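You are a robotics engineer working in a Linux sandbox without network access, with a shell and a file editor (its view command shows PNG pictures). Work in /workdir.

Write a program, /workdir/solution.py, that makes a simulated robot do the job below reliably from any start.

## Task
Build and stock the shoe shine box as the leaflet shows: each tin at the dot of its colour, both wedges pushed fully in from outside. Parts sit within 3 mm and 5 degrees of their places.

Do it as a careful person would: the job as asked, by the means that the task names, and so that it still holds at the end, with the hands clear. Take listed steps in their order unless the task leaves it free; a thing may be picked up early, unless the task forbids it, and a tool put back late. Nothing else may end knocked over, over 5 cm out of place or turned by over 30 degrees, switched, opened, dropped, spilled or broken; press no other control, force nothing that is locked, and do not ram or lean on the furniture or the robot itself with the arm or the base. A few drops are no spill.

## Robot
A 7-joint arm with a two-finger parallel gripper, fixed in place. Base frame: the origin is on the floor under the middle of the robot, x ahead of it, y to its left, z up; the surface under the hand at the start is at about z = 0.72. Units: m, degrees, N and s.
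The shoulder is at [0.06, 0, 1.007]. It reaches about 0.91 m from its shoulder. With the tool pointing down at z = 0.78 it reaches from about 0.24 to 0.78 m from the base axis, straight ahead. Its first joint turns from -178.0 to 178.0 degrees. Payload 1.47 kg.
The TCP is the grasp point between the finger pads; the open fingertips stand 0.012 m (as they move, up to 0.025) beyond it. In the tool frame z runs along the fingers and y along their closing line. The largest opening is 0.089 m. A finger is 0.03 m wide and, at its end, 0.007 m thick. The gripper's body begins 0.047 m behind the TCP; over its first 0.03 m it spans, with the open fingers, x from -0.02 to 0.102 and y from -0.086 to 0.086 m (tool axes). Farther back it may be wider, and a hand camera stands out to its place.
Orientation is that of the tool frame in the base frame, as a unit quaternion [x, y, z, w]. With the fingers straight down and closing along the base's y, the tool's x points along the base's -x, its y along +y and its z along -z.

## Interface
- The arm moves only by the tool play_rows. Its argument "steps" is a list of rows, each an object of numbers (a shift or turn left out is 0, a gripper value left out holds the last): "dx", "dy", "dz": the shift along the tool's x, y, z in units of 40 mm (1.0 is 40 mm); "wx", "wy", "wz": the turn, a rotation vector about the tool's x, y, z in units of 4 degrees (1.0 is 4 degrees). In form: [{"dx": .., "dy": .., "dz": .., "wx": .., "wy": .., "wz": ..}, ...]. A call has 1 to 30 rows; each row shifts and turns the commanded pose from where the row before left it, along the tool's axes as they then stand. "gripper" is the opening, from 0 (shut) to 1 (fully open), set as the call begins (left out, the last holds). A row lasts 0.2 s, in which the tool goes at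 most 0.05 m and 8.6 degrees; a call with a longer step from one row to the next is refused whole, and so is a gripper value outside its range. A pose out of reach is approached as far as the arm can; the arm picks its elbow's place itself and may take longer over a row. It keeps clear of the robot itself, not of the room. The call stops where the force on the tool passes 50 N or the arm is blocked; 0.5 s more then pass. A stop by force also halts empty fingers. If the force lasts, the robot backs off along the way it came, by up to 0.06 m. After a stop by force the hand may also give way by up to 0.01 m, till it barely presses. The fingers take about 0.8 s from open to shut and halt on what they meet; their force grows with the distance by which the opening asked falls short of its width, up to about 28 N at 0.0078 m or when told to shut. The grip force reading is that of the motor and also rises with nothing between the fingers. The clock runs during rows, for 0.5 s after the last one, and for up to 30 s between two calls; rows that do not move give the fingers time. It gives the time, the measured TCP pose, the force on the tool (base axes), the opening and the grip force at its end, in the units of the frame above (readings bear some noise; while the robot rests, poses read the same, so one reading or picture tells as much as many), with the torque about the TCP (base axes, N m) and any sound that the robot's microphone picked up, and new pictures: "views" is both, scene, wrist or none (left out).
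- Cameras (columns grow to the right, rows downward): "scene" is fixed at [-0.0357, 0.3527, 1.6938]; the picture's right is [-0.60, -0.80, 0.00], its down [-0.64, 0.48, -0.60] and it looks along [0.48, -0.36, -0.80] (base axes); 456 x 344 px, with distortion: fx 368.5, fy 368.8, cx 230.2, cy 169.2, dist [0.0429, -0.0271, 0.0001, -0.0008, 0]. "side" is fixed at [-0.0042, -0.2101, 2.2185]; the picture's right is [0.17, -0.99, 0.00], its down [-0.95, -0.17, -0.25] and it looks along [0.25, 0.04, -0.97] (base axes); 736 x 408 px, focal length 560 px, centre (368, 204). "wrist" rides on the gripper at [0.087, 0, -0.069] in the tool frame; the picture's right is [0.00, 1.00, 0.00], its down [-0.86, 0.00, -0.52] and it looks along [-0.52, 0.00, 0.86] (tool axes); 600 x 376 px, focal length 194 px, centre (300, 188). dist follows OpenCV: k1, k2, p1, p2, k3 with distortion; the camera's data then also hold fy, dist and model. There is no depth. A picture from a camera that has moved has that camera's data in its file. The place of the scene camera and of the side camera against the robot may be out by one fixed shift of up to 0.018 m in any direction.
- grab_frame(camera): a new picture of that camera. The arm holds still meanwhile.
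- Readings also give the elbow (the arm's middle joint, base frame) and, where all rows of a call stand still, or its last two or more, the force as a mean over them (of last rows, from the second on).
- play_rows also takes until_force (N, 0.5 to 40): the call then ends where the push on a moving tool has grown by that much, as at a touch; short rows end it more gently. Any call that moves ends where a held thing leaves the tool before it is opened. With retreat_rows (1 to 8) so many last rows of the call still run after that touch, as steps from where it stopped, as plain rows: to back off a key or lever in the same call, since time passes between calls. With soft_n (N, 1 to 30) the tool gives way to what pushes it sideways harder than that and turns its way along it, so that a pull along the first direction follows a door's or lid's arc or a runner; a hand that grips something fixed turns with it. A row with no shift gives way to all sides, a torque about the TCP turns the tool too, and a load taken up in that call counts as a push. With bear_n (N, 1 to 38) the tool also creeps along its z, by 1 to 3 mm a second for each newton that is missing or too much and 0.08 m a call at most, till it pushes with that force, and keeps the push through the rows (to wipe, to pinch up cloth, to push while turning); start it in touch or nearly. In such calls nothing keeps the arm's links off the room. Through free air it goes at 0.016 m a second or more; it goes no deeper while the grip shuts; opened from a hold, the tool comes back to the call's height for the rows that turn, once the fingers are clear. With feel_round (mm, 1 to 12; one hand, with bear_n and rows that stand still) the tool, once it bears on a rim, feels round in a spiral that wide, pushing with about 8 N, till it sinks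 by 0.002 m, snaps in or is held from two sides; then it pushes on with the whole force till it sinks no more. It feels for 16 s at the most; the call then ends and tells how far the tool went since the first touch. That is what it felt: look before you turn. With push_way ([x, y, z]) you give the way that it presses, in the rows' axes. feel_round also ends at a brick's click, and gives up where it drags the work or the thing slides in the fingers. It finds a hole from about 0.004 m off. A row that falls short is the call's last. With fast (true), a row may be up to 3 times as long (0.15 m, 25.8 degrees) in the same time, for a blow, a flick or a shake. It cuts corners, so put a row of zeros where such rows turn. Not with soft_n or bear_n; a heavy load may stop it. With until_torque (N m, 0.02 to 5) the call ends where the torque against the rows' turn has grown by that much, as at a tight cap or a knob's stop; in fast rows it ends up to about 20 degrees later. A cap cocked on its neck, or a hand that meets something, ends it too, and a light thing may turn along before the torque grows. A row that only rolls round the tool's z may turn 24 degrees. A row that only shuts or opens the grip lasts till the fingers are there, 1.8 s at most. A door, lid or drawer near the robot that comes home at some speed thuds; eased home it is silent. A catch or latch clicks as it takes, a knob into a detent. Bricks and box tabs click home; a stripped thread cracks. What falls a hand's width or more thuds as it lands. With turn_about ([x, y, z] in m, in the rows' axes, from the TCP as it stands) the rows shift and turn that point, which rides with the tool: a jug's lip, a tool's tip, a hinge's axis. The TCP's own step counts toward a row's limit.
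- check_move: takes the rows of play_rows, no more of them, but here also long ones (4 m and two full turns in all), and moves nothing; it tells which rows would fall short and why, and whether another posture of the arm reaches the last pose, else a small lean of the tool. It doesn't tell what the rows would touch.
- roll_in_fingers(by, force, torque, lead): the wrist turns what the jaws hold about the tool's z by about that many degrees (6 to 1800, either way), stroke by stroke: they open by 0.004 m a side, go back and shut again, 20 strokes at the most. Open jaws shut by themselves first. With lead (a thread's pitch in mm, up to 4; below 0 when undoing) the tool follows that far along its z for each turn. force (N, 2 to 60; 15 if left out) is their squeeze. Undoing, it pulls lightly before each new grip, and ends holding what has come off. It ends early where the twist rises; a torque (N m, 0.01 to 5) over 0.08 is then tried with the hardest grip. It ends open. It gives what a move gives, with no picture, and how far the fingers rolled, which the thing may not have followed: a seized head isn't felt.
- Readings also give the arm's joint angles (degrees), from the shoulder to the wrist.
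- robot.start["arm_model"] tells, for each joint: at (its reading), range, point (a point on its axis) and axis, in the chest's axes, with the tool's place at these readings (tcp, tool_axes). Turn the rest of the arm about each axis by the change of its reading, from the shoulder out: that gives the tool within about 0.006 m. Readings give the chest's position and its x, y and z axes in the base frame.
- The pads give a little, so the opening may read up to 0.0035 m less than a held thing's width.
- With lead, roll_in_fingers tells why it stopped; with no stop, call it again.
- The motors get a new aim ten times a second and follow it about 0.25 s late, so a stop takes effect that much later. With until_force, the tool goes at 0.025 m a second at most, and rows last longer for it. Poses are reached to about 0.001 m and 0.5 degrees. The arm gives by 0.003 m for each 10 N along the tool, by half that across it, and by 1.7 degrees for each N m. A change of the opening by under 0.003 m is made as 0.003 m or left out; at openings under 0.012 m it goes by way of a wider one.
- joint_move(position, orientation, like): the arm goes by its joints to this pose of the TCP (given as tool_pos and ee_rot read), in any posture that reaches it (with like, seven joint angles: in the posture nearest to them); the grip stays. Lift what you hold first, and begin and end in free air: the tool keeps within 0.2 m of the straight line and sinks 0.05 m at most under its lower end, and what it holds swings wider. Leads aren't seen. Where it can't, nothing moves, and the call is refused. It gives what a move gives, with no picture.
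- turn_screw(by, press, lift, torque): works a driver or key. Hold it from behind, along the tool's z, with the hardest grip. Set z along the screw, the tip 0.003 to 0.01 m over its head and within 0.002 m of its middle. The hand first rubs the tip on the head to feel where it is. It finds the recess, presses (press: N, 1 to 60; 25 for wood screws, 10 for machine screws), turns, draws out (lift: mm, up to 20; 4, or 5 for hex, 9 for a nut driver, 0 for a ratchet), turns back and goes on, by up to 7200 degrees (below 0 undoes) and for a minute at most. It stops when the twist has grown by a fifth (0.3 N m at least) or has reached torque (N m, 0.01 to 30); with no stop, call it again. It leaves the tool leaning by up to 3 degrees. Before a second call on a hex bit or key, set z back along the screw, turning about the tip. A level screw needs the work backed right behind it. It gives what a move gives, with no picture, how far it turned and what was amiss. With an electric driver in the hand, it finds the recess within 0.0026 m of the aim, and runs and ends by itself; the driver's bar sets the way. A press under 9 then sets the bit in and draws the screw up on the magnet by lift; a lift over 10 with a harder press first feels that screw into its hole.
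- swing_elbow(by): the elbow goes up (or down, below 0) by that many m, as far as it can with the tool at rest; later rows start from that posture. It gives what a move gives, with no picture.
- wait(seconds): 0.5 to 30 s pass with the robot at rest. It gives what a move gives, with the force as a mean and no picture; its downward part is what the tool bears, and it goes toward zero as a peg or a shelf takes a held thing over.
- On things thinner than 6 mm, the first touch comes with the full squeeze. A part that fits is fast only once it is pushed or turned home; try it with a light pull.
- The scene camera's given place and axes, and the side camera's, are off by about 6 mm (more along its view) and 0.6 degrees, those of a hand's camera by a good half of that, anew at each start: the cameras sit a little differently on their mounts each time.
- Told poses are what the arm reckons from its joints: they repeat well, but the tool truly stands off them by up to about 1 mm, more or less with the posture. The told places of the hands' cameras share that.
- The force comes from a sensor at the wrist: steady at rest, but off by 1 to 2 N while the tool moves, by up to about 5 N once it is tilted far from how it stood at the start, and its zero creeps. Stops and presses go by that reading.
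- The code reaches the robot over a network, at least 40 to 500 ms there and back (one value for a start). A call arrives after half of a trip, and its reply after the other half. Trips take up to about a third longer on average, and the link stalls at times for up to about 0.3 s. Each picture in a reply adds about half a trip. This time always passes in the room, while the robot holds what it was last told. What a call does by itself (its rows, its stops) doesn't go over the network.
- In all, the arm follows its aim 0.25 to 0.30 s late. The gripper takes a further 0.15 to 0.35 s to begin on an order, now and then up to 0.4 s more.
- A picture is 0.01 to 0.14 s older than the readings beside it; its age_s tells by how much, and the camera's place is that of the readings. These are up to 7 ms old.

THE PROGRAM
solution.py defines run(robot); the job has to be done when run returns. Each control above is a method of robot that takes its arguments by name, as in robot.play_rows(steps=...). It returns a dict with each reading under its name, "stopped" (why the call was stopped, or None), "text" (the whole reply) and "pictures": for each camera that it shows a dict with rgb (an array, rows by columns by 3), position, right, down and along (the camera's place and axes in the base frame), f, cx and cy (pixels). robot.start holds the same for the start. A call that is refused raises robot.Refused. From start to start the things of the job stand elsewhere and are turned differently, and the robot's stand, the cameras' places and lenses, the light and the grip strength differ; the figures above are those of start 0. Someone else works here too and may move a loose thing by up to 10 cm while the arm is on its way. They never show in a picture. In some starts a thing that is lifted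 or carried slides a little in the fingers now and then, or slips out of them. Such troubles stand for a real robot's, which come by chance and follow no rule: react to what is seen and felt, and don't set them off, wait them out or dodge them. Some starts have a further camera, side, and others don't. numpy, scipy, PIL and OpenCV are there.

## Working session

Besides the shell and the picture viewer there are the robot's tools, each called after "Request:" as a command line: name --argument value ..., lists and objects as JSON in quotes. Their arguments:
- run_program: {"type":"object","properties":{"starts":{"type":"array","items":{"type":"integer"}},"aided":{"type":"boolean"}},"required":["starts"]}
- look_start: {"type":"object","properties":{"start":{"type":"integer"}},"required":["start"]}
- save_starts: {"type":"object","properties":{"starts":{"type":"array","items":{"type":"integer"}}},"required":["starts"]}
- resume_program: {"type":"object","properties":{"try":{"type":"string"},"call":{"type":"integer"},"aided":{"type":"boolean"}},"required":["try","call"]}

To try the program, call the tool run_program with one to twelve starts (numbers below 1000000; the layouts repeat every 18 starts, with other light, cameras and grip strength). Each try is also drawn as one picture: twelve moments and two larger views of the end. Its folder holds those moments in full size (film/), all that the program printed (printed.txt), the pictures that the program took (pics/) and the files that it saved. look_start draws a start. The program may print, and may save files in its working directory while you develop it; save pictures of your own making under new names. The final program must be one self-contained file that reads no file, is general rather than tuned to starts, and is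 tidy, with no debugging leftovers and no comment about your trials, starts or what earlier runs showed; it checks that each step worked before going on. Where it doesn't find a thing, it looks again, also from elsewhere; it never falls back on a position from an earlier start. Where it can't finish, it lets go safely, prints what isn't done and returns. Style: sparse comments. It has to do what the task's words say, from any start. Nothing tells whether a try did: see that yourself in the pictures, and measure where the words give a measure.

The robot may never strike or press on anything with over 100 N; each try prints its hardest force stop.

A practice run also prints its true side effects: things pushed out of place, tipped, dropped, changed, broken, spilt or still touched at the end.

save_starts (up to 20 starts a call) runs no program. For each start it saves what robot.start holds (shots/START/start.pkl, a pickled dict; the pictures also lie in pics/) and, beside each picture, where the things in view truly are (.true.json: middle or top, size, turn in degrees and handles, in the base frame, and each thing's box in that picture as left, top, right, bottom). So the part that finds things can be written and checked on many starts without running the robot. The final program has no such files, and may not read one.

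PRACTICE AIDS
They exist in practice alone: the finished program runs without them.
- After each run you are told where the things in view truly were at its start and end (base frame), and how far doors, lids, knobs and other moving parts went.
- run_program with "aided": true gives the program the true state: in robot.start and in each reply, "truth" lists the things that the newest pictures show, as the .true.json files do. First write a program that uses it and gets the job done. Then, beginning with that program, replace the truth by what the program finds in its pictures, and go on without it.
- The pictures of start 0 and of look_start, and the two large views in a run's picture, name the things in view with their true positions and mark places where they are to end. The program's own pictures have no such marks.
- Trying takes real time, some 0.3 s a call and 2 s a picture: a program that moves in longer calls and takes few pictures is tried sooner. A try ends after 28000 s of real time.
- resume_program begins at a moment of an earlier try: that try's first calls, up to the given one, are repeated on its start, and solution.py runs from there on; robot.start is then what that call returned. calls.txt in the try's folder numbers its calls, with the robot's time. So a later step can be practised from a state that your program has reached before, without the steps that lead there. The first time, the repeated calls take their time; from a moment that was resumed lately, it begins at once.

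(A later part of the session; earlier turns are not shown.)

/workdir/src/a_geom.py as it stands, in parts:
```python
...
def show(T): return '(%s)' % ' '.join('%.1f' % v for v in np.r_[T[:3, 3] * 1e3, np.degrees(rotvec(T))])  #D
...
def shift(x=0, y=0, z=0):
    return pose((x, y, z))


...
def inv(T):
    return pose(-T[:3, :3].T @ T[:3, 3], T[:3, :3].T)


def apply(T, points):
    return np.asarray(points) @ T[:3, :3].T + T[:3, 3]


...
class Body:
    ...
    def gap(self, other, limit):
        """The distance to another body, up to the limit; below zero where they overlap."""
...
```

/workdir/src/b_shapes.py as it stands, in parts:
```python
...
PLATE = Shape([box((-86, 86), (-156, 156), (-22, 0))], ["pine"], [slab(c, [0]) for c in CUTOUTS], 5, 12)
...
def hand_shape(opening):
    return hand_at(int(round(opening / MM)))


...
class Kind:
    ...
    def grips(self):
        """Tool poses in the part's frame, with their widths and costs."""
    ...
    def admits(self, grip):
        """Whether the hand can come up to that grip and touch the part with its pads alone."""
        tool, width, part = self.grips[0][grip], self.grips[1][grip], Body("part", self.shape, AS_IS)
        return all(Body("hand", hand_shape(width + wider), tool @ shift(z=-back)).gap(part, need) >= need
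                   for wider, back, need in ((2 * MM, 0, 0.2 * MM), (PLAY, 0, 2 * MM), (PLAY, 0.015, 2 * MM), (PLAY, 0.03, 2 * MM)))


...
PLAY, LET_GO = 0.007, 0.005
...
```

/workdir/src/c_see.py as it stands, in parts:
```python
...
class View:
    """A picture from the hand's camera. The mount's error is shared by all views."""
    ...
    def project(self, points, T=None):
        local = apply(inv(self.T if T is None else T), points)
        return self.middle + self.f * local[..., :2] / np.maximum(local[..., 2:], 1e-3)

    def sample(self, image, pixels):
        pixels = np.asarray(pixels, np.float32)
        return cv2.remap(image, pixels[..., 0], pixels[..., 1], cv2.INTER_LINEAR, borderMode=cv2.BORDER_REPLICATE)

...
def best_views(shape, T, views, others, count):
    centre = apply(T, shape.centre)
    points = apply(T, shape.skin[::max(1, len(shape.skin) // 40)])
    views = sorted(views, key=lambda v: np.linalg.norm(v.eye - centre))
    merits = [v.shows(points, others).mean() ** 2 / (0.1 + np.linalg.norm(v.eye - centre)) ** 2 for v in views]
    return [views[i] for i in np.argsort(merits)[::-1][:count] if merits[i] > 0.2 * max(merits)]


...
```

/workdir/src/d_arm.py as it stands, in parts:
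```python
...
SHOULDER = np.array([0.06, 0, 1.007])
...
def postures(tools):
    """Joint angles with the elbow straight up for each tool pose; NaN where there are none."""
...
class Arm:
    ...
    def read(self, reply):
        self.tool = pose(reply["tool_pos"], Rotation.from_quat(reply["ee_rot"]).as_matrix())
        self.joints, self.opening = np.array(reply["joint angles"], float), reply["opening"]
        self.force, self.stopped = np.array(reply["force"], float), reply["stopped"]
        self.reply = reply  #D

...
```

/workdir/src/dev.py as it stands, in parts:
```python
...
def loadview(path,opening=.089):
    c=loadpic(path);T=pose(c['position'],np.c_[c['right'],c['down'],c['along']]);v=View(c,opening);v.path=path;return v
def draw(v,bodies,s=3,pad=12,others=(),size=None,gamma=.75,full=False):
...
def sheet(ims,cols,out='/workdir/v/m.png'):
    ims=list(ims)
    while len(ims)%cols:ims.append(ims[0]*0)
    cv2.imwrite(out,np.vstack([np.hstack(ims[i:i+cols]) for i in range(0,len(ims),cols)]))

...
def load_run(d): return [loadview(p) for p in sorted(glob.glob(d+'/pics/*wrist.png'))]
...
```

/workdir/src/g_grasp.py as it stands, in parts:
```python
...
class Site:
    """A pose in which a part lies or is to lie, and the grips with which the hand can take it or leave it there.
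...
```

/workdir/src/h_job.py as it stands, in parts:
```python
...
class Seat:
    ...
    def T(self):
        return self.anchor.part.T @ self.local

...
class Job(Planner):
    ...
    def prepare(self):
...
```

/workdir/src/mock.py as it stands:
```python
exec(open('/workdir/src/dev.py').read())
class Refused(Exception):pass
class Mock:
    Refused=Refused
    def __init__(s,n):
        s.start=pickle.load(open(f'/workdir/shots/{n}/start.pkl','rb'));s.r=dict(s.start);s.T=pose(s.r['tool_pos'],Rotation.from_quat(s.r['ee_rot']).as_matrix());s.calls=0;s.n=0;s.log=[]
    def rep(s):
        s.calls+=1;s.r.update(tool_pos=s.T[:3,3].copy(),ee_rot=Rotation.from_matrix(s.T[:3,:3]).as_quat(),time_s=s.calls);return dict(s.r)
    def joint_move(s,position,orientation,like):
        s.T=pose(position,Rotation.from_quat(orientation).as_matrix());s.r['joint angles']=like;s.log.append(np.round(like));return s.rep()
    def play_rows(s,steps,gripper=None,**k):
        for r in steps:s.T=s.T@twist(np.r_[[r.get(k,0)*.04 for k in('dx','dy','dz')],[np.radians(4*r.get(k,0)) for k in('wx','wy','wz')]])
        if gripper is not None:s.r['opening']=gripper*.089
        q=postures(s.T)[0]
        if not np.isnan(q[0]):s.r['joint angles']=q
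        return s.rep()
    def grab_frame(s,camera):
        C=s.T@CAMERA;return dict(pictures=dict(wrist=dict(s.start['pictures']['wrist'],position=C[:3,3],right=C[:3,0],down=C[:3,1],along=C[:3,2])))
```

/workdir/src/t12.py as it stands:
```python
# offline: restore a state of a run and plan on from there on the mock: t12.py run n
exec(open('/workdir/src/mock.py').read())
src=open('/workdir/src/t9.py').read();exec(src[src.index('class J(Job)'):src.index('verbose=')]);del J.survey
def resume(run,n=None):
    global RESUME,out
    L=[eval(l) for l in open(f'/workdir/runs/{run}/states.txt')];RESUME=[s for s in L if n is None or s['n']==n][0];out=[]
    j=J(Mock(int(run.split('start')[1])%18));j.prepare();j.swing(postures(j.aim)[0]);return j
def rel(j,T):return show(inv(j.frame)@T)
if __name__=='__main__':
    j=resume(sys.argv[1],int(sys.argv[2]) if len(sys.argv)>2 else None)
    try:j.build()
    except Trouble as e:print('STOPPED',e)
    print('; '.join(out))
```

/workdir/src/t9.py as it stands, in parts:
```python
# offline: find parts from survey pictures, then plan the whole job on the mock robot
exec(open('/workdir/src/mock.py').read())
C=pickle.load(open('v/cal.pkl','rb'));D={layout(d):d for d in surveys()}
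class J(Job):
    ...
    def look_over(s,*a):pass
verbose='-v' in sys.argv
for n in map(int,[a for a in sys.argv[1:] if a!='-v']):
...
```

```bash
cd /workdir && export OMP_NUM_THREADS=1 OPENBLAS_NUM_THREADS=1 && cat > src/t14.py <<'E'
exec(open('/workdir/src/mock.py').read())
src=open('/workdir/src/t9.py').read();exec(src[src.index('C=pickle'):src.index('verbose=')])
n=10
V=load_run(D[n])[3:];P,View.mount=C[n];out=[]
View.pine=np.median(np.vstack([v.sample(v.linear,v.project(apply(P,PLATE.skin[PLATE.normal[:,2]>.9]))[None])[0] for v in V[:4]]),0)
j=J(Mock(n));j.prepare()
for p in j.parts:print(p.name,None if p.T is None else show(inv(j.frame)@p.T), (apply(inv(j.frame),p.centre)*1e3).round())
b=[p for p in j.parts if p.name=='beige brush'][0]
print(np.linalg.norm((b.centre-SHOULDER)[:2]),(inv(j.frame)@b.T).round(3), apply(inv(j.frame),SHOULDER))
vs=best_views(b.shape,b.T,V,[],4)
sheet([draw(v,[b]+[p for p in j.parts if p.name=='bowl'],pad=40,size=(600,450)) for v in vs],2)
s=Site(j,b,b.T);print(np.isfinite(s.least).sum())
E
python src/t14.py
```

```text
base plate (0.0 0.0 0.0 0.0 -0.0 0.0) [  0.   0. -11.]
top bar (147.2 0.1 -14.0 0.0 -0.1 -90.0) [147.   0.  -3.]
slat (5.3 200.1 -22.0 -0.0 0.1 0.0) [  5. 200.  -3.]
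slat (4.4 -199.8 -21.9 0.0 -0.0 0.0) [   4. -200.   -3.]
end panel (90.4 260.0 -22.1 -0.1 0.0 180.0) [ 90. 260.  55.]
end panel (89.7 -259.8 -22.2 -0.1 -0.1 -0.0) [  90. -260.   55.]
footrest (-167.8 309.0 -21.6 0.1 -0.0 101.8) [-168.  309.   -9.]
bowl (85.7 -573.3 -28.7 0.0 -0.0 -179.1) [  86. -573.   -3.]
red brush (-72.0 -584.2 -25.5 0.0 0.0 -83.9) [ -72. -584.   -8.]
beige brush (147.8 -471.2 -14.0 83.6 3.9 4.5) [ 149. -488.  -12.]
black brush (-109.0 -440.9 -22.3 -0.0 -0.0 -176.1) [-109. -441.   -5.]
bottle (83.1 -341.9 -21.9 -0.1 -0.0 -179.8) [  83. -342.   17.]
bottle (-124.4 -355.3 -22.6 -0.0 0.0 0.5) [-124. -355.   16.]
blue tin (130.0 395.1 5.8 -0.0 0.0 -0.1) [130. 395.   6.]
red tin (39.8 394.6 5.8 -0.0 0.0 -180.0) [ 40. 395.   6.]
brown tin (130.4 334.4 6.3 0.0 -0.0 179.5) [130. 334.   6.]
black tin (39.4 334.7 5.3 0.0 0.0 179.9) [ 39. 335.   5.]
dauber (129.4 -359.9 -23.0 0.0 -0.0 -179.2) [ 129. -360.   25.]
wedge (-63.2 -274.0 -22.7 0.0 -0.0 63.7) [ -63. -274.  -13.]
wedge (-134.2 160.5 -22.0 0.0 -0.0 22.7) [-134.  161.  -12.]
0.8231629450579027 [[ 0.996 -0.013  0.094  0.148]
 [ 0.095  0.11  -0.989 -0.471]
 [ 0.002  0.994  0.11  -0.014]
 [ 0.     0.     0.     1.   ]] [-0.492  0.027  0.255]
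216
```

View /workdir/v/m.png

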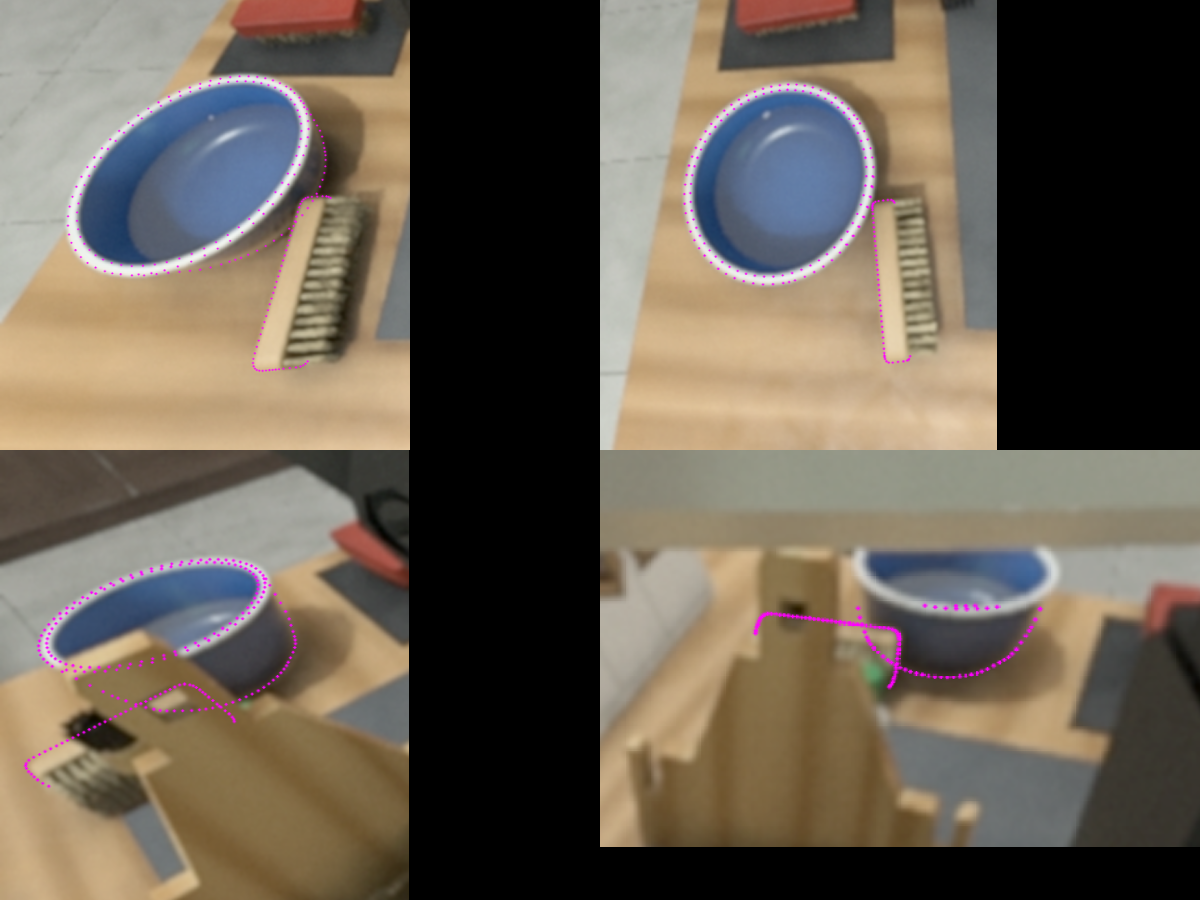

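```bash
cd /workdir && export OMP_NUM_THREADS=1 OPENBLAS_NUM_THREADS=1 && python - <<'E'
s=open('src/t14.py').read()
s=s[:s.index('for p in j.parts:print')]+'''
b=[p for p in j.parts if p.name=='beige brush'][0]
s=Site(j,b,b.T);K=b.kind
import collections
rows=[]
for sp,g in zip(*np.nonzero(np.isfinite(s.costs))):
    if not K.admits(int(g)):continue
    tool,w=s.tools[sp,g],K.grips[1][g]
    gaps={o.name+str(i):min(Body('h',hand_shape(w+k),tool).gap(o,.02) for k in (0,PLAY)) for i,o in enumerate(s.obstacles)}
    worst=min(gaps,key=gaps.get)
    ends=[tool@shift(z=-.04),tool]
    J_=postures([tool]+[shift(z=r)@T for T in ends for r in (0,.06,.12)])
    rows.append((gaps[worst],worst,show(inv(j.frame)@tool),(j.frame[:3,:3].T@tool[:3,2]).round(2),round(s.costs[sp,g],1),np.isnan(J_[:,0]).astype(int),J_[0].round()))
rows.sort(key=lambda r:-r[0])
print(len(rows))
for r in rows[:25]:print(round(r[0]*1e3,1),*r[1:])
'''
open('src/t14.py','w').write(s)
E
python src/t14.py
```

```text
209
-4.3 bowl7 (130.0 -487.8 10.5 168.9 10.5 45.9) [ 0.51 -0.05 -0.86] 2.2 [0 0 0 0 0 0 0] [  2.  75.   0.  41.  28.  43. -67.]
-5.0 bowl7 (130.0 -487.8 10.5 -9.3 149.2 -6.4) [ 0.51 -0.05 -0.86] 2.3 [0 0 0 0 0 0 0] [  2.  75.   0.  41.  28.  43. 113.]
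-5.6 bowl7 (128.2 -487.6 13.5 168.9 10.5 45.9) [ 0.51 -0.05 -0.86] 2.1 [0 0 0 0 0 0 0] [  2.  74.   0.  42.  28.  42. -68.]
-5.6 bowl7 (128.2 -487.6 13.5 -9.3 149.2 -6.4) [ 0.51 -0.05 -0.86] 2.2 [0 0 0 0 0 0 0] [  2.  74.   0.  42.  28.  42. 112.]
-6.6 bowl7 (161.9 -485.3 5.9 152.8 12.1 89.0) [ 0.87  0.03 -0.5 ] 4.8 [0 0 0 0 0 0 0] [   0.   80.    0.   42.   80.   40. -112.]
-6.6 bowl7 (158.4 -485.4 7.9 152.8 12.1 89.0) [ 0.87  0.03 -0.5 ] 4.6 [0 0 0 0 0 0 0] [  -0.   78.    0.   44.   81.   40. -113.]
-6.7 bowl7 (153.1 -486.3 4.0 162.2 11.4 67.9) [ 0.71 -0.01 -0.7 ] 3.3 [0 0 0 0 0 0 0] [  2.  78.   0.  41.  53.  37. -89.]
-6.7 bowl7 (153.1 -486.3 4.0 -9.5 134.3 -4.8) [ 0.71 -0.01 -0.7 ] 3.3 [0 0 0 0 0 0 0] [ 2. 78.  0. 41. 53. 37. 91.]
-6.7 bowl7 (155.4 -485.5 9.6 152.8 12.1 89.0) [ 0.87  0.03 -0.5 ] 4.5 [0 0 0 0 0 0 0] [  -0.   77.    0.   45.   81.   40. -114.]
-7.1 bowl7 (124.9 -488.6 7.5 168.9 10.5 45.9) [ 0.51 -0.05 -0.86] 2.0 [0 0 0 0 0 0 0] [  1.  74.   0.  44.  29.  41. -69.]
-7.7 bowl7 (148.9 -487.2 -0.3 -9.5 134.3 -4.8) [ 0.71 -0.01 -0.7 ] 3.2 [0 0 0 0 0 0 0] [ 1. 77.  0. 43. 54. 37. 90.]
-8.0 bowl7 (124.9 -488.6 7.5 -9.3 149.2 -6.4) [ 0.51 -0.05 -0.86] 2.1 [0 0 0 0 0 0 0] [  1.  74.   0.  44.  29.  41. 111.]
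-8.0 bowl7 (148.9 -487.2 -0.3 162.2 11.4 67.9) [ 0.71 -0.01 -0.7 ] 3.2 [0 0 0 0 0 0 0] [  1.  77.   0.  43.  54.  37. -90.]
-8.2 bowl7 (123.1 -488.5 10.5 168.9 10.5 45.9) [ 0.51 -0.05 -0.86] 1.9 [0 0 0 0 0 0 0] [  1.  73.   0.  45.  29.  41. -69.]
-8.2 bowl7 (123.1 -488.5 10.5 -9.3 149.2 -6.4) [ 0.51 -0.05 -0.86] 2.0 [0 0 0 0 0 0 0] [  1.  73.   0.  45.  29.  41. 111.]
-8.3 bowl7 (126.9 -488.8 4.0 168.9 10.5 45.9) [ 0.51 -0.05 -0.86] 2.1 [0 0 0 0 0 0 0] [  2.  75.   0.  42.  28.  42. -68.]
-8.3 bowl7 (126.9 -488.8 4.0 -9.3 149.2 -6.4) [ 0.51 -0.05 -0.86] 2.3 [0 0 0 0 0 0 0] [  2.  75.   0.  42.  28.  42. 112.]
-8.3 bowl7 (121.6 -488.4 12.3 162.2 11.4 67.9) [ 0.71 -0.01 -0.7 ] 2.5 [0 0 0 0 0 0 0] [  0.  69.   0.  56.  60.  35. -97.]
-8.3 bowl7 (121.6 -488.4 12.3 -9.5 134.3 -4.8) [ 0.71 -0.01 -0.7 ] 2.5 [0 0 0 0 0 0 0] [ 0. 69.  0. 56. 60. 35. 83.]
-8.3 bowl7 (124.1 -488.4 9.9 162.2 11.4 67.9) [ 0.71 -0.01 -0.7 ] 2.6 [0 0 0 0 0 0 0] [  0.  69.   0.  55.  59.  35. -97.]
-9.2 bowl7 (124.1 -488.4 9.9 -9.5 134.3 -4.8) [ 0.71 -0.01 -0.7 ] 2.5 [0 0 0 0 0 0 0] [ 0. 69.  0. 55. 59. 35. 83.]
-9.3 bowl7 (119.7 -489.5 4.5 168.9 10.5 45.9) [ 0.51 -0.05 -0.86] 1.8 [0 0 0 0 0 0 0] [  1.  73.   0.  46.  29.  40. -70.]
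-9.3 bowl7 (151.4 -487.3 -2.7 162.2 11.4 67.9) [ 0.71 -0.01 -0.7 ] 3.4 [0 0 0 0 0 0 0] [  1.  79.   0.  41.  54.  37. -89.]
-9.3 bowl7 (151.4 -487.3 -2.7 -9.5 134.3 -4.8) [ 0.71 -0.01 -0.7 ] 3.4 [0 0 0 0 0 0 0] [ 1. 79.  0. 41. 54. 37. 91.]
-9.7 bowl7 (155.5 -486.3 2.7 152.8 12.1 89.0) [ 0.87  0.03 -0.5 ] 4.6 [0 0 0 0 0 0 0] [  -0.   79.    0.   44.   81.   40. -114.]
```

```bash
cd /workdir && export OMP_NUM_THREADS=1 OPENBLAS_NUM_THREADS=1 && tail -22 runs/016_start60/log.txt | cut -c1-220; cut -c1-12 runs/016_start60/states.txt | tail -8 | tr '\n' ' '; n=$(tail -1 runs/016_start60/states.txt | cut -d' ' -f2 | tr -d ,); time python src/t12.py 016_start60 $n
```

```text
state 481 874.0
plan wedge [0, 1] 4.66 effort 0 2
take wedge grip (-26.0 0.0 28.0 180.0 -0.0 0.0) tilt 1 t 874.0
  confirm 0.74 (-0.8 0.3 -0.0 -0.0 0.1 -0.7)
  confirm 0.76 (0.7 -0.0 -0.0 0.1 0.0 0.3)
TROUBLE the wedge slipped out of the fingers 900.1 494 the held thing left the tool; the commanded pose is now the measured one [-1.1  2.2  0.9]
state 496 902.7
sought wedge 0.71 (110.6 -98.4 -15.9 -26.3 -120.7 115.8)
TROUBLE no grip gets the wedge to its place 910.6 502 None [-0.4  0.5  0.1]
state 504 915.9
TROUBLE no grip gets the wedge to its place 915.9 504 None [-0.2  0.7  0.1]
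state 506 919.2
TROUBLE no grip gets the wedge to its place 919.2 506 None [-0.1  0.6  0.4]
state 508 922.5
TROUBLE no grip gets the wedge to its place 922.5 508 None [-0.2  0.5  0.4]
state 510 926.0
TROUBLE no grip gets the wedge to its place 926.0 510 None [-0.1  0.6  0.3]
state 512 929.2
TROUBLE no grip gets the wedge to its place 929.2 512 None [0.  0.6 0.3]
state 514 932.4
TROUBLE no grip gets the wedge to its place 932.4 514 None [-0.1  0.4  0.4]
time 935.6 cpu 83
{'n': 481, ' {'n': 496, ' {'n': 504, ' {'n': 506, ' {'n': 508, ' {'n': 510, ' {'n': 512, ' {'n': 514, ' TROUBLE no push 1 0 None [0. 0. 0.]
Trying again: no push.
TROUBLE no push 1 0 None [0. 0. 0.]
Trying again: no push.
TROUBLE no push 1 0 None [0. 0. 0.]
Trying again: no push.
TROUBLE no push 1 0 None [0. 0. 0.]
Trying again: no push.
TROUBLE no push 1 0 None [0. 0. 0.]
Trying again: no push.
TROUBLE no push 1 0 None [0. 0. 0.]
Trying again: no push.
TROUBLE no push 1 0 None [0. 0. 0.]
Trying again: no push.
TROUBLE no push 1 0 None [0. 0. 0.]
STOPPED no push

real	0m18.024s
user	0m17.917s
sys	0m0.088s
```

```bash
cd /workdir && export OMP_NUM_THREADS=1 OPENBLAS_NUM_THREADS=1 && cat > src/t14.py <<'E'
s_=open('/workdir/src/t12.py').read();exec(s_[:s_.index("if __name__")])
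j=resume('016_start60',514)
w=[p for p in j.parts if p.name=='wedge' and not p.seated][0]
print((inv(j.frame)@w.T).round(3),apply(inv(j.frame),SHOULDER))
V=[loadview(p) for p in sorted(glob.glob('/workdir/runs/016_start60/pics/*wrist.png'))[-3:]]
sheet([draw(v,[w],pad=45,size=(400,400),s=4) for v in V],3)
s=Site(j,w,w.T);K=w.kind;rows=[]
for sp,g in zip(*np.nonzero(np.isfinite(s.costs))):
    if not K.admits(int(g)):continue
    tool,wd=s.tools[sp,g],K.grips[1][g]
    gaps={o.name+str(i):min(Body('h',hand_shape(wd+k),tool).gap(o,.02) for k in (0,PLAY)) for i,o in enumerate(s.obstacles)}
    worst=sorted(gaps,key=gaps.get)[:2]
    rows.append((gaps[worst[0]],worst,round(gaps[worst[1]]*1e3,1),wd,(apply(inv(j.frame),tool[:3,3])*1e3).round(),(j.frame[:3,:3].T@tool[:3,2]).round(2),(j.frame[:3,:3].T@tool[:3,1]).round(2)))
rows.sort(key=lambda r:-r[0]);print(len(rows))
for r in rows[:12]:print(round(r[0]*1e3,1),*r[1:])
E
python src/t14.py
```

```text
[[ 0.863 -0.505  0.01  -0.149]
 [ 0.505  0.863  0.002 -0.405]
 [-0.01   0.004  1.    -0.022]
 [ 0.     0.     0.     1.   ]] [-0.493  0.074  0.256]
338
16.6 ['furniture30', 'base plate0'] 20.0 0.014 [-166. -402.   20.] [-0.01 -0.   -1.  ] [-0.86 -0.51  0.01]
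16.5 ['furniture30', 'base plate0'] 20.0 0.014 [-163. -407.   20.] [-0.01 -0.   -1.  ] [-0.86 -0.51  0.01]
16.5 ['furniture30', 'base plate0'] 20.0 0.014 [-160. -412.   20.] [-0.01 -0.   -1.  ] [-0.86 -0.51  0.01]
16.5 ['furniture30', 'base plate0'] 20.0 0.014 [-157. -417.   20.] [-0.01 -0.   -1.  ] [-0.86 -0.51  0.01]
16.5 ['furniture30', 'base plate0'] 20.0 0.014 [-154. -423.   20.] [-0.01 -0.   -1.  ] [-0.86 -0.51  0.01]
15.7 ['furniture30', 'base plate0'] 20.0 0.014 [-157. -417.   22.] [ 0.12 -0.23 -0.97] [-0.86 -0.51  0.01]
15.7 ['furniture30', 'base plate0'] 20.0 0.014 [-163. -407.   22.] [-0.14  0.22 -0.96] [-0.86 -0.51  0.01]
14.2 ['furniture30', 'base plate0'] 20.0 0.014 [-160. -412.   20.] [ 0.12 -0.23 -0.97] [-0.86 -0.51  0.01]
14.1 ['furniture30', 'base plate0'] 20.0 0.014 [-160. -412.   20.] [-0.14  0.22 -0.96] [-0.86 -0.51  0.01]
13.1 ['furniture30', 'base plate0'] 20.0 0.014 [-166. -402.   16.] [-0.01 -0.   -1.  ] [-0.86 -0.51  0.01]
13.0 ['furniture30', 'base plate0'] 20.0 0.014 [-163. -407.   16.] [-0.01 -0.   -1.  ] [-0.86 -0.51  0.01]
13.0 ['furniture30', 'base plate0'] 20.0 0.014 [-160. -412.   16.] [-0.01 -0.   -1.  ] [-0.86 -0.51  0.01]
```

View /workdir/v/m.png

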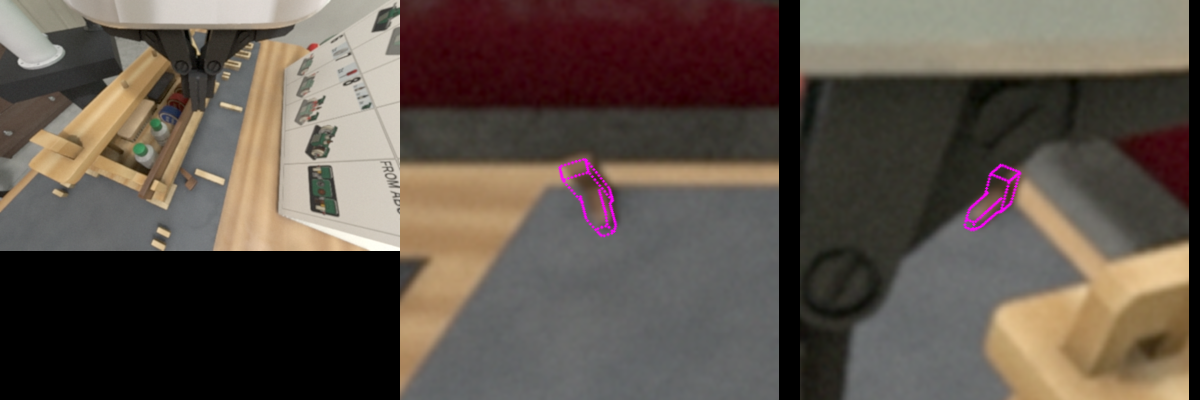

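```bash
cd /workdir && export OMP_NUM_THREADS=1 OPENBLAS_NUM_THREADS=1 && sed -i "s/not p.seated\]\[0\]/not p.seated][1]/" src/t14.py && python src/t14.py; grep -n "aside\|put down" runs/016_start60/log.txt
```

```text
[[-0.935  0.093 -0.342  0.111]
 [ 0.346  0.025 -0.938 -0.098]
 [-0.079 -0.995 -0.056 -0.016]
 [ 0.     0.     0.     1.   ]] [-0.493  0.074  0.256]
102
-0.8 ['cradle19', 'furniture33'] 0.4 0.02 [ 113. -111.   10.] [-0.15  0.11 -0.98] [-0.34 -0.94 -0.06]
-1.1 ['cradle19', 'furniture30'] 1.2 0.02 [ 124. -115.    7.] [-0.15  0.11 -0.98] [-0.34 -0.94 -0.06]
-1.2 ['cradle19', 'furniture30'] -1.0 0.02 [ 135. -119.    5.] [-0.15  0.11 -0.98] [-0.34 -0.94 -0.06]
-1.8 ['cradle19', 'furniture30'] 0.1 0.02 [ 129. -117.    6.] [-0.15  0.11 -0.98] [-0.34 -0.94 -0.06]
-1.8 ['cradle19', 'furniture33'] -0.1 0.02 [ 118. -113.    9.] [-0.15  0.11 -0.98] [-0.34 -0.94 -0.06]
-2.1 ['cradle19', 'furniture30'] 3.7 0.02 [ 129. -117.    9.] [ 0.09  0.03 -1.  ] [-0.34 -0.94 -0.06]
-2.2 ['cradle19', 'end panel5'] 1.3 0.02 [ 124. -115.    8.] [ 0.09  0.03 -1.  ] [-0.34 -0.94 -0.06]
-2.2 ['cradle19', 'furniture30'] -0.3 0.02 [ 124. -115.    5.] [ 0.09  0.03 -1.  ] [-0.34 -0.94 -0.06]
-2.2 ['cradle19', 'furniture33'] -1.3 0.02 [ 118. -112.    5.] [-0.15  0.11 -0.98] [-0.34 -0.94 -0.06]
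-2.4 ['cradle19', 'furniture30'] 0.2 0.02 [ 130. -117.    5.] [ 0.09  0.03 -1.  ] [-0.34 -0.94 -0.06]
-2.6 ['cradle19', 'furniture30'] -2.3 0.02 [ 123. -114.    4.] [-0.15  0.11 -0.98] [-0.34 -0.94 -0.06]
-3.0 ['furniture33', 'cradle19'] -2.2 0.02 [ 112. -110.    6.] [-0.15  0.11 -0.98] [-0.34 -0.94 -0.06]
125:aside wedge inf inf 0
126:aside wedge inf 2.284471627272773 36
131:  put down (-0.7 -0.6 0.1 -0.1 0.1 -0.1)
158:aside top bar inf 0.7256386674104706 2
165:aside top bar inf 0.7485921815087601 2
170:  put down (0.2 -0.2 0.2 0.1 -0.1 -0.0)
```

View /workdir/v/m.png

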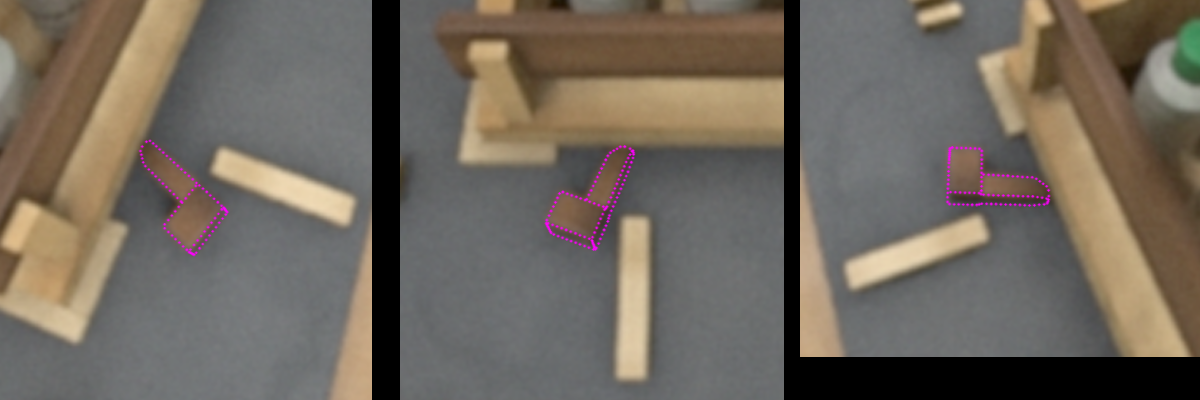

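```bash
cd /workdir && ls runs | tr '\n' ' '; echo; for d in runs/01[2-6]*; do grep -H -A3 "slipped" $d/log.txt 2>/dev/null | grep "slipped\|sought" | sed 's/runs.//; s/.log.txt//; s/out of the fingers//; s/the held thing left.*//' | cut -c1-120; done; grep -c SLID runs/01[46]*/log.txt | tr '\n' ' '; sed -n 488,496p runs/016_start60/calls.txt | cut -c1-200
```

```text
002_start1 003_start0 004_start0 005_start0 006_start0 007_start16 007_start5 008_start18 008_start19 008_start20 008_start25 008_start27 008_start28 008_start29 008_start30 008_start31 008_start32 008_start33 008_start35 009_start0 010_start0 011_start0 011_start13 012_start0 012_start13 013_start0 014_start37 014_start39 014_start40 014_start41 014_start42 014_start43 014_start50 014_start52 016_start57 016_start58 016_start60 016_start62 016_start63 016_start66 016_start69 016_start70 
014_start37:TROUBLE the beige brush slipped  330.4 170 
014_start37-sought beige brush 0.810943381761897 (28.1 -136.5 0.0 -2.6 -4.1 137.9)
014_start43:TROUBLE the bottle slipped  315.7 196 stopped in row 6: 
014_start43:TROUBLE the top bar slipped  507.5 328 stopped in row 5: 
014_start52:TROUBLE the slat slipped  778.0 396 stopped in row 4: 
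016_start60:TROUBLE the top bar slipped  677.6 371 stopped in row 4: 
016_start60-sought top bar 0.78 (145.9 1.0 -14.1 0.9 1.0 89.4)
016_start60:TROUBLE the wedge slipped  900.1 494 
016_start60-sought wedge 0.71 (110.6 -98.4 -15.9 -26.3 -120.7 115.8)
016_start62:TROUBLE the top bar slipped  538.3 330 stopped in row 6: 
016_start62-sought top bar 0.84 (147.2 1.0 -14.1 -0.7 -0.6 89.7)
016_start62:TROUBLE the wedge slipped  602.0 369 stopped in row 3: 
016_start62-sought wedge 0.77 (-159.7 -399.4 -22.3 0.2 -1.0 116.0)
016_start63:TROUBLE the wedge slipped  864.8 484 
016_start63-sought wedge 0.75 (9.9 -278.7 -21.6 3.0 -2.0 129.1)
016_start63:TROUBLE the footrest slipped  1073.2 600 stopped in row 6: 
016_start63-sought footrest 0.88 (-84.4 389.8 -21.2 0.6 -0.7 -112.3)
016_start63:TROUBLE the footrest slipped  1100.6 617 stopped in row 5: 
016_start63-sought footrest 0.87 (-80.8 399.4 -20.9 0.2 0.4 -111.9)
runs/014_start37/log.txt:2 runs/014_start39/log.txt:0 runs/014_start40/log.txt:0 runs/014_start41/log.txt:2 runs/014_start42/log.txt:0 runs/014_start43/log.txt:0 runs/014_start50/log.txt:0 runs/014_start52/log.txt:2 runs/016_start57/log.txt:0 runs/016_start58/log.txt:0 runs/016_start60/log.txt:1 runs/016_start62/log.txt:2 runs/016_start63/log.txt:0 runs/016_start66/log.txt:1 runs/016_start69/log.txt:0 runs/016_start70/log.txt:0 488 887.9 s grab_frame
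489 890.6 s play_rows
490 892.0 s play_rows
491 893.7 s play_rows
492 895.8 s play_rows
493 897.4 s joint_move
494 900.1 s joint_move
495 901.6 s play_rows
496 902.7 s play_rows
```

```bash
cd /workdir && for s in 014_start43 014_start52 016_start63 016_start62; do echo == $s; grep -B4 -A3 "slipped" runs/$s/log.txt | grep -v "state\|plan" | cut -c1-150; done | head -90; ls runs/014_start52 runs/014_start52/film | head -30
```

```text
== 014_start43
take bottle grip (-0.0 0.0 57.7 180.0 -0.0 0.0) tilt 0 t 301.0
  confirm 0.93 (0.0 -0.6 -0.0 -0.2 0.2 -0.1)
  confirm 0.91 (-0.0 0.1 -0.0 0.1 0.1 -0.1)
TROUBLE the bottle slipped out of the fingers 315.7 196 stopped in row 6: the held thing left the tool; the commanded pose is now the measured one [-0
take bottle grip (2.8 0.0 57.3 -0.0 -165.0 -0.0) tilt 16 t 317.9
--
aside top bar inf 2.152031941327762 3
take top bar grip (-0.0 0.0 28.1 180.0 -0.0 0.0) tilt 0 t 490.0
  confirm 0.85 (-0.2 -0.0 -0.2 0.0 0.2 0.1)
  confirm 0.83 (0.0 -0.3 -0.1 -0.1 -0.2 0.0)
TROUBLE the top bar slipped out of the fingers 507.5 328 stopped in row 5: the held thing left the tool; the commanded pose is now the measured one [-
aside wedge inf 1.2872886011289104 36
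take wedge grip (-14.0 0.0 32.0 0.0 180.0 0.0) tilt 1 t 509.6
== 014_start52
take slat grip (56.0 0.0 45.8 180.0 -0.0 0.0) tilt 0 t 756.7
  confirm 0.94 (0.5 -0.7 -0.0 -0.3 -0.2 -0.1)
  confirm 0.88 (0.7 -0.1 -0.0 -0.3 -0.3 0.0)
TROUBLE the slat slipped out of the fingers 778.0 396 stopped in row 4: the held thing left the tool; the commanded pose is now the measured one [-0.1
take slat grip (56.0 0.0 45.8 180.0 -0.0 0.0) tilt 0 t 780.6
== 016_start63
take wedge grip (-26.0 0.0 32.0 0.0 180.0 0.0) tilt 3 t 843.6
  confirm 0.85 (0.0 -0.4 0.0 -0.0 0.1 0.3)
  confirm 0.78 (0.3 -0.3 0.0 -0.1 0.0 -0.5)
TROUBLE the wedge slipped out of the fingers 864.8 484 the held thing left the tool; the commanded pose is now the measured one [2.4 3.7 0. ]
sought wedge 0.75 (9.9 -278.7 -21.6 3.0 -2.0 129.1)
--
take footrest grip (-36.0 0.0 29.8 0.0 180.0 0.0) tilt 0 t 1054.3
  confirm 0.86 (-0.5 0.4 -0.0 0.2 0.7 0.0)
  confirm 0.79 (0.0 -0.0 -0.0 0.1 -0.2 0.0)
TROUBLE the footrest slipped out of the fingers 1073.2 600 stopped in row 6: the held thing left the tool; the commanded pose is now the measured one 
sought footrest 0.88 (-84.4 389.8 -21.2 0.6 -0.7 -112.3)
take footrest grip (-36.0 0.0 29.8 0.0 180.0 0.0) tilt 1 t 1084.8
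  confirm 0.87 (0.2 0.1 -0.1 -0.4 0.5 0.1)
  confirm 0.78 (0.2 0.0 -0.1 -0.1 -0.3 -0.0)
TROUBLE the footrest slipped out of the fingers 1100.6 617 stopped in row 5: the held thing left the tool; the commanded pose is now the measured one 
sought footrest 0.87 (-80.8 399.4 -20.9 0.2 0.4 -111.9)
== 016_start62
aside top bar inf 0.7234025826992592 2
take top bar grip (-0.0 0.0 20.6 180.0 -0.0 0.0) tilt 0 t 520.8
  confirm 0.88 (0.6 0.1 -0.1 0.0 0.2 -0.2)
  confirm 0.87 (0.3 0.5 -0.1 0.1 -0.0 -0.0)
TROUBLE the top bar slipped out of the fingers 538.3 330 stopped in row 6: the held thing left the tool; the commanded pose is now the measured one [-
sought top bar 0.84 (147.2 1.0 -14.1 -0.7 -0.6 89.7)
aside top bar inf 0.7332955225957123 2
--
take wedge grip (-14.0 0.0 35.5 0.0 180.0 0.0) tilt 2 t 578.4
  confirm 0.87 (-0.9 -0.9 0.0 -0.1 -0.1 0.3)
  confirm 0.86 (0.3 0.3 -0.0 -0.0 0.1 -0.2)
  gauge [0.71 0.36 0.14 0.1  0.1 ] (-0.1 0.1 -0.1 -0.0 -0.0 -0.0) 
TROUBLE the wedge slipped out of the fingers 602.0 369 stopped in row 3: the held thing left the tool; the commanded pose is now the measured one [-0.
sought wedge 0.77 (-159.7 -399.4 -22.3 0.2 -1.0 116.0)
runs/014_start52:
calls.txt
dump.pkl
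film
film.png
log.txt
pics
printed.txt
solution.py
states.txt

runs/014_start52/film:
00_0s.png
01_35s.png
02_93s.png
03_147s.png
04_205s.png
05_289s.png
06_398s.png
07_551s.png
08_716s.png
09_884s.png
10_1033s.png
11_1162s.png
```

```bash
cd /workdir && grep -A22 "slat slipped" runs/014_start52/log.txt | grep -v "state" | cut -c1-130; grep -A12 "bottle slipped" runs/014_start43/log.txt | grep -v "state" | cut -c1-130
```

```text
TROUBLE the slat slipped out of the fingers 778.0 396 stopped in row 4: the held thing left the tool; the commanded pose is now th
plan slat [0, 1] 2.98 effort 0 2
take slat grip (56.0 0.0 45.8 180.0 -0.0 0.0) tilt 0 t 780.6
  confirm 0.92 (-0.2 0.8 0.0 0.4 0.3 -0.1)
  confirm 0.89 (0.1 0.2 -0.0 0.1 0.1 0.0)
  gauge 0.59 (-0.0 -0.1 -0.0 -0.0 0.0 -0.0) 0.76 (0.6 -0.1 -1.4 -0.0 0.7 0.0) 0.9 
  anchor 0.89 (-0.5 0.1 0.1 0.0 -0.0 0.1)
  gauge 0.62 (0.0 -0.0 0.0 -0.0 -0.0 0.0) 0.74 (1.7 0.0 0.4 -0.0 -1.1 0.1) 4.0 
  anchor 0.9 (-0.2 0.3 0.1 0.0 -0.0 0.0)
  insert (0.4 0.3 37.3 -0.0 -0.1 -0.3) (-0.2 -0.1 -0.4 -0.1 0.1 -0.1)  (0.1 -0.3 -0.6 -0.0 0.1 -0.1) free 
  seated 0.92 (-0.6 0.1 -0.2 0.0 0.3 -0.2)
sought slat 0.8040204034449183 (6.5 200.3 -21.7 0.1 0.1 180.0)
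plan slat [0, 1] 4.44 effort 0 2
take slat grip (68.0 0.0 45.8 0.0 180.0 0.0) tilt 0 t 835.2
  confirm 0.95 (-0.3 -0.4 -0.0 -0.4 0.0 0.0)
  confirm 0.86 (-0.1 0.3 0.0 -0.2 0.1 -0.0)
  gauge 0.83 (0.0 -0.2 -0.0 -0.0 -0.0 0.1) 0.87 (0.9 -0.1 -2.4 -0.0 -1.9 0.1) 1.5 
  anchor 0.63 (-0.2 -0.6 -0.0 0.0 -0.0 -0.0)
  gauge 0.95 (0.0 -0.1 -0.0 -0.0 -0.0 0.1) 0.96 (0.6 -0.1 -1.4 -0.0 -1.1 0.1) 0.9 
  anchor 0.71 (0.5 -0.1 0.0 0.0 -0.0 -0.0)
  insert (-0.0 0.5 38.0 0.1 0.0 0.0) (0.6 -0.4 0.3 0.2 -0.0 0.2)  (0.2 -0.5 0.3 0.2 -0.0 0.0)  
TROUBLE the bottle slipped out of the fingers 315.7 196 stopped in row 6: the held thing left the tool; the commanded pose is now 
plan bottle [0, 1] 2.7 effort 0 2
take bottle grip (2.8 0.0 57.3 -0.0 -165.0 -0.0) tilt 16 t 317.9
  confirm 0.91 (-0.6 0.4 -0.1 -0.2 -0.5 -0.0)
  confirm 0.89 (0.3 -0.2 -0.0 -0.1 -0.2 -0.1)
  gauge 0.48 (0.1 -0.1 0.1 -0.0 -0.0 -0.0) 0.6 (-0.6 -0.1 1.0 -0.0 -0.3 -0.0) 1.0 
  anchor 0.94 (0.1 0.6 0.0 0.0 -0.0 0.1)
  gauge 0.48 (0.1 -0.1 0.1 -0.0 -0.1 -0.0) 0.58 (-0.4 -0.1 0.7 -0.0 -0.3 -0.0) 0.8 
  anchor 0.91 (-0.2 0.2 0.1 -0.0 -0.0 0.0)
  insert (-0.4 -0.4 18.3 -0.1 0.1 -0.2) (-0.3 0.2 0.0 -0.1 0.1 -0.2)  (-0.9 0.6 -0.1 -0.1 0.1 -0.2) free 
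  seated 0.88 (0.7 0.3 -0.5 -0.2 -0.3 0.1)
```

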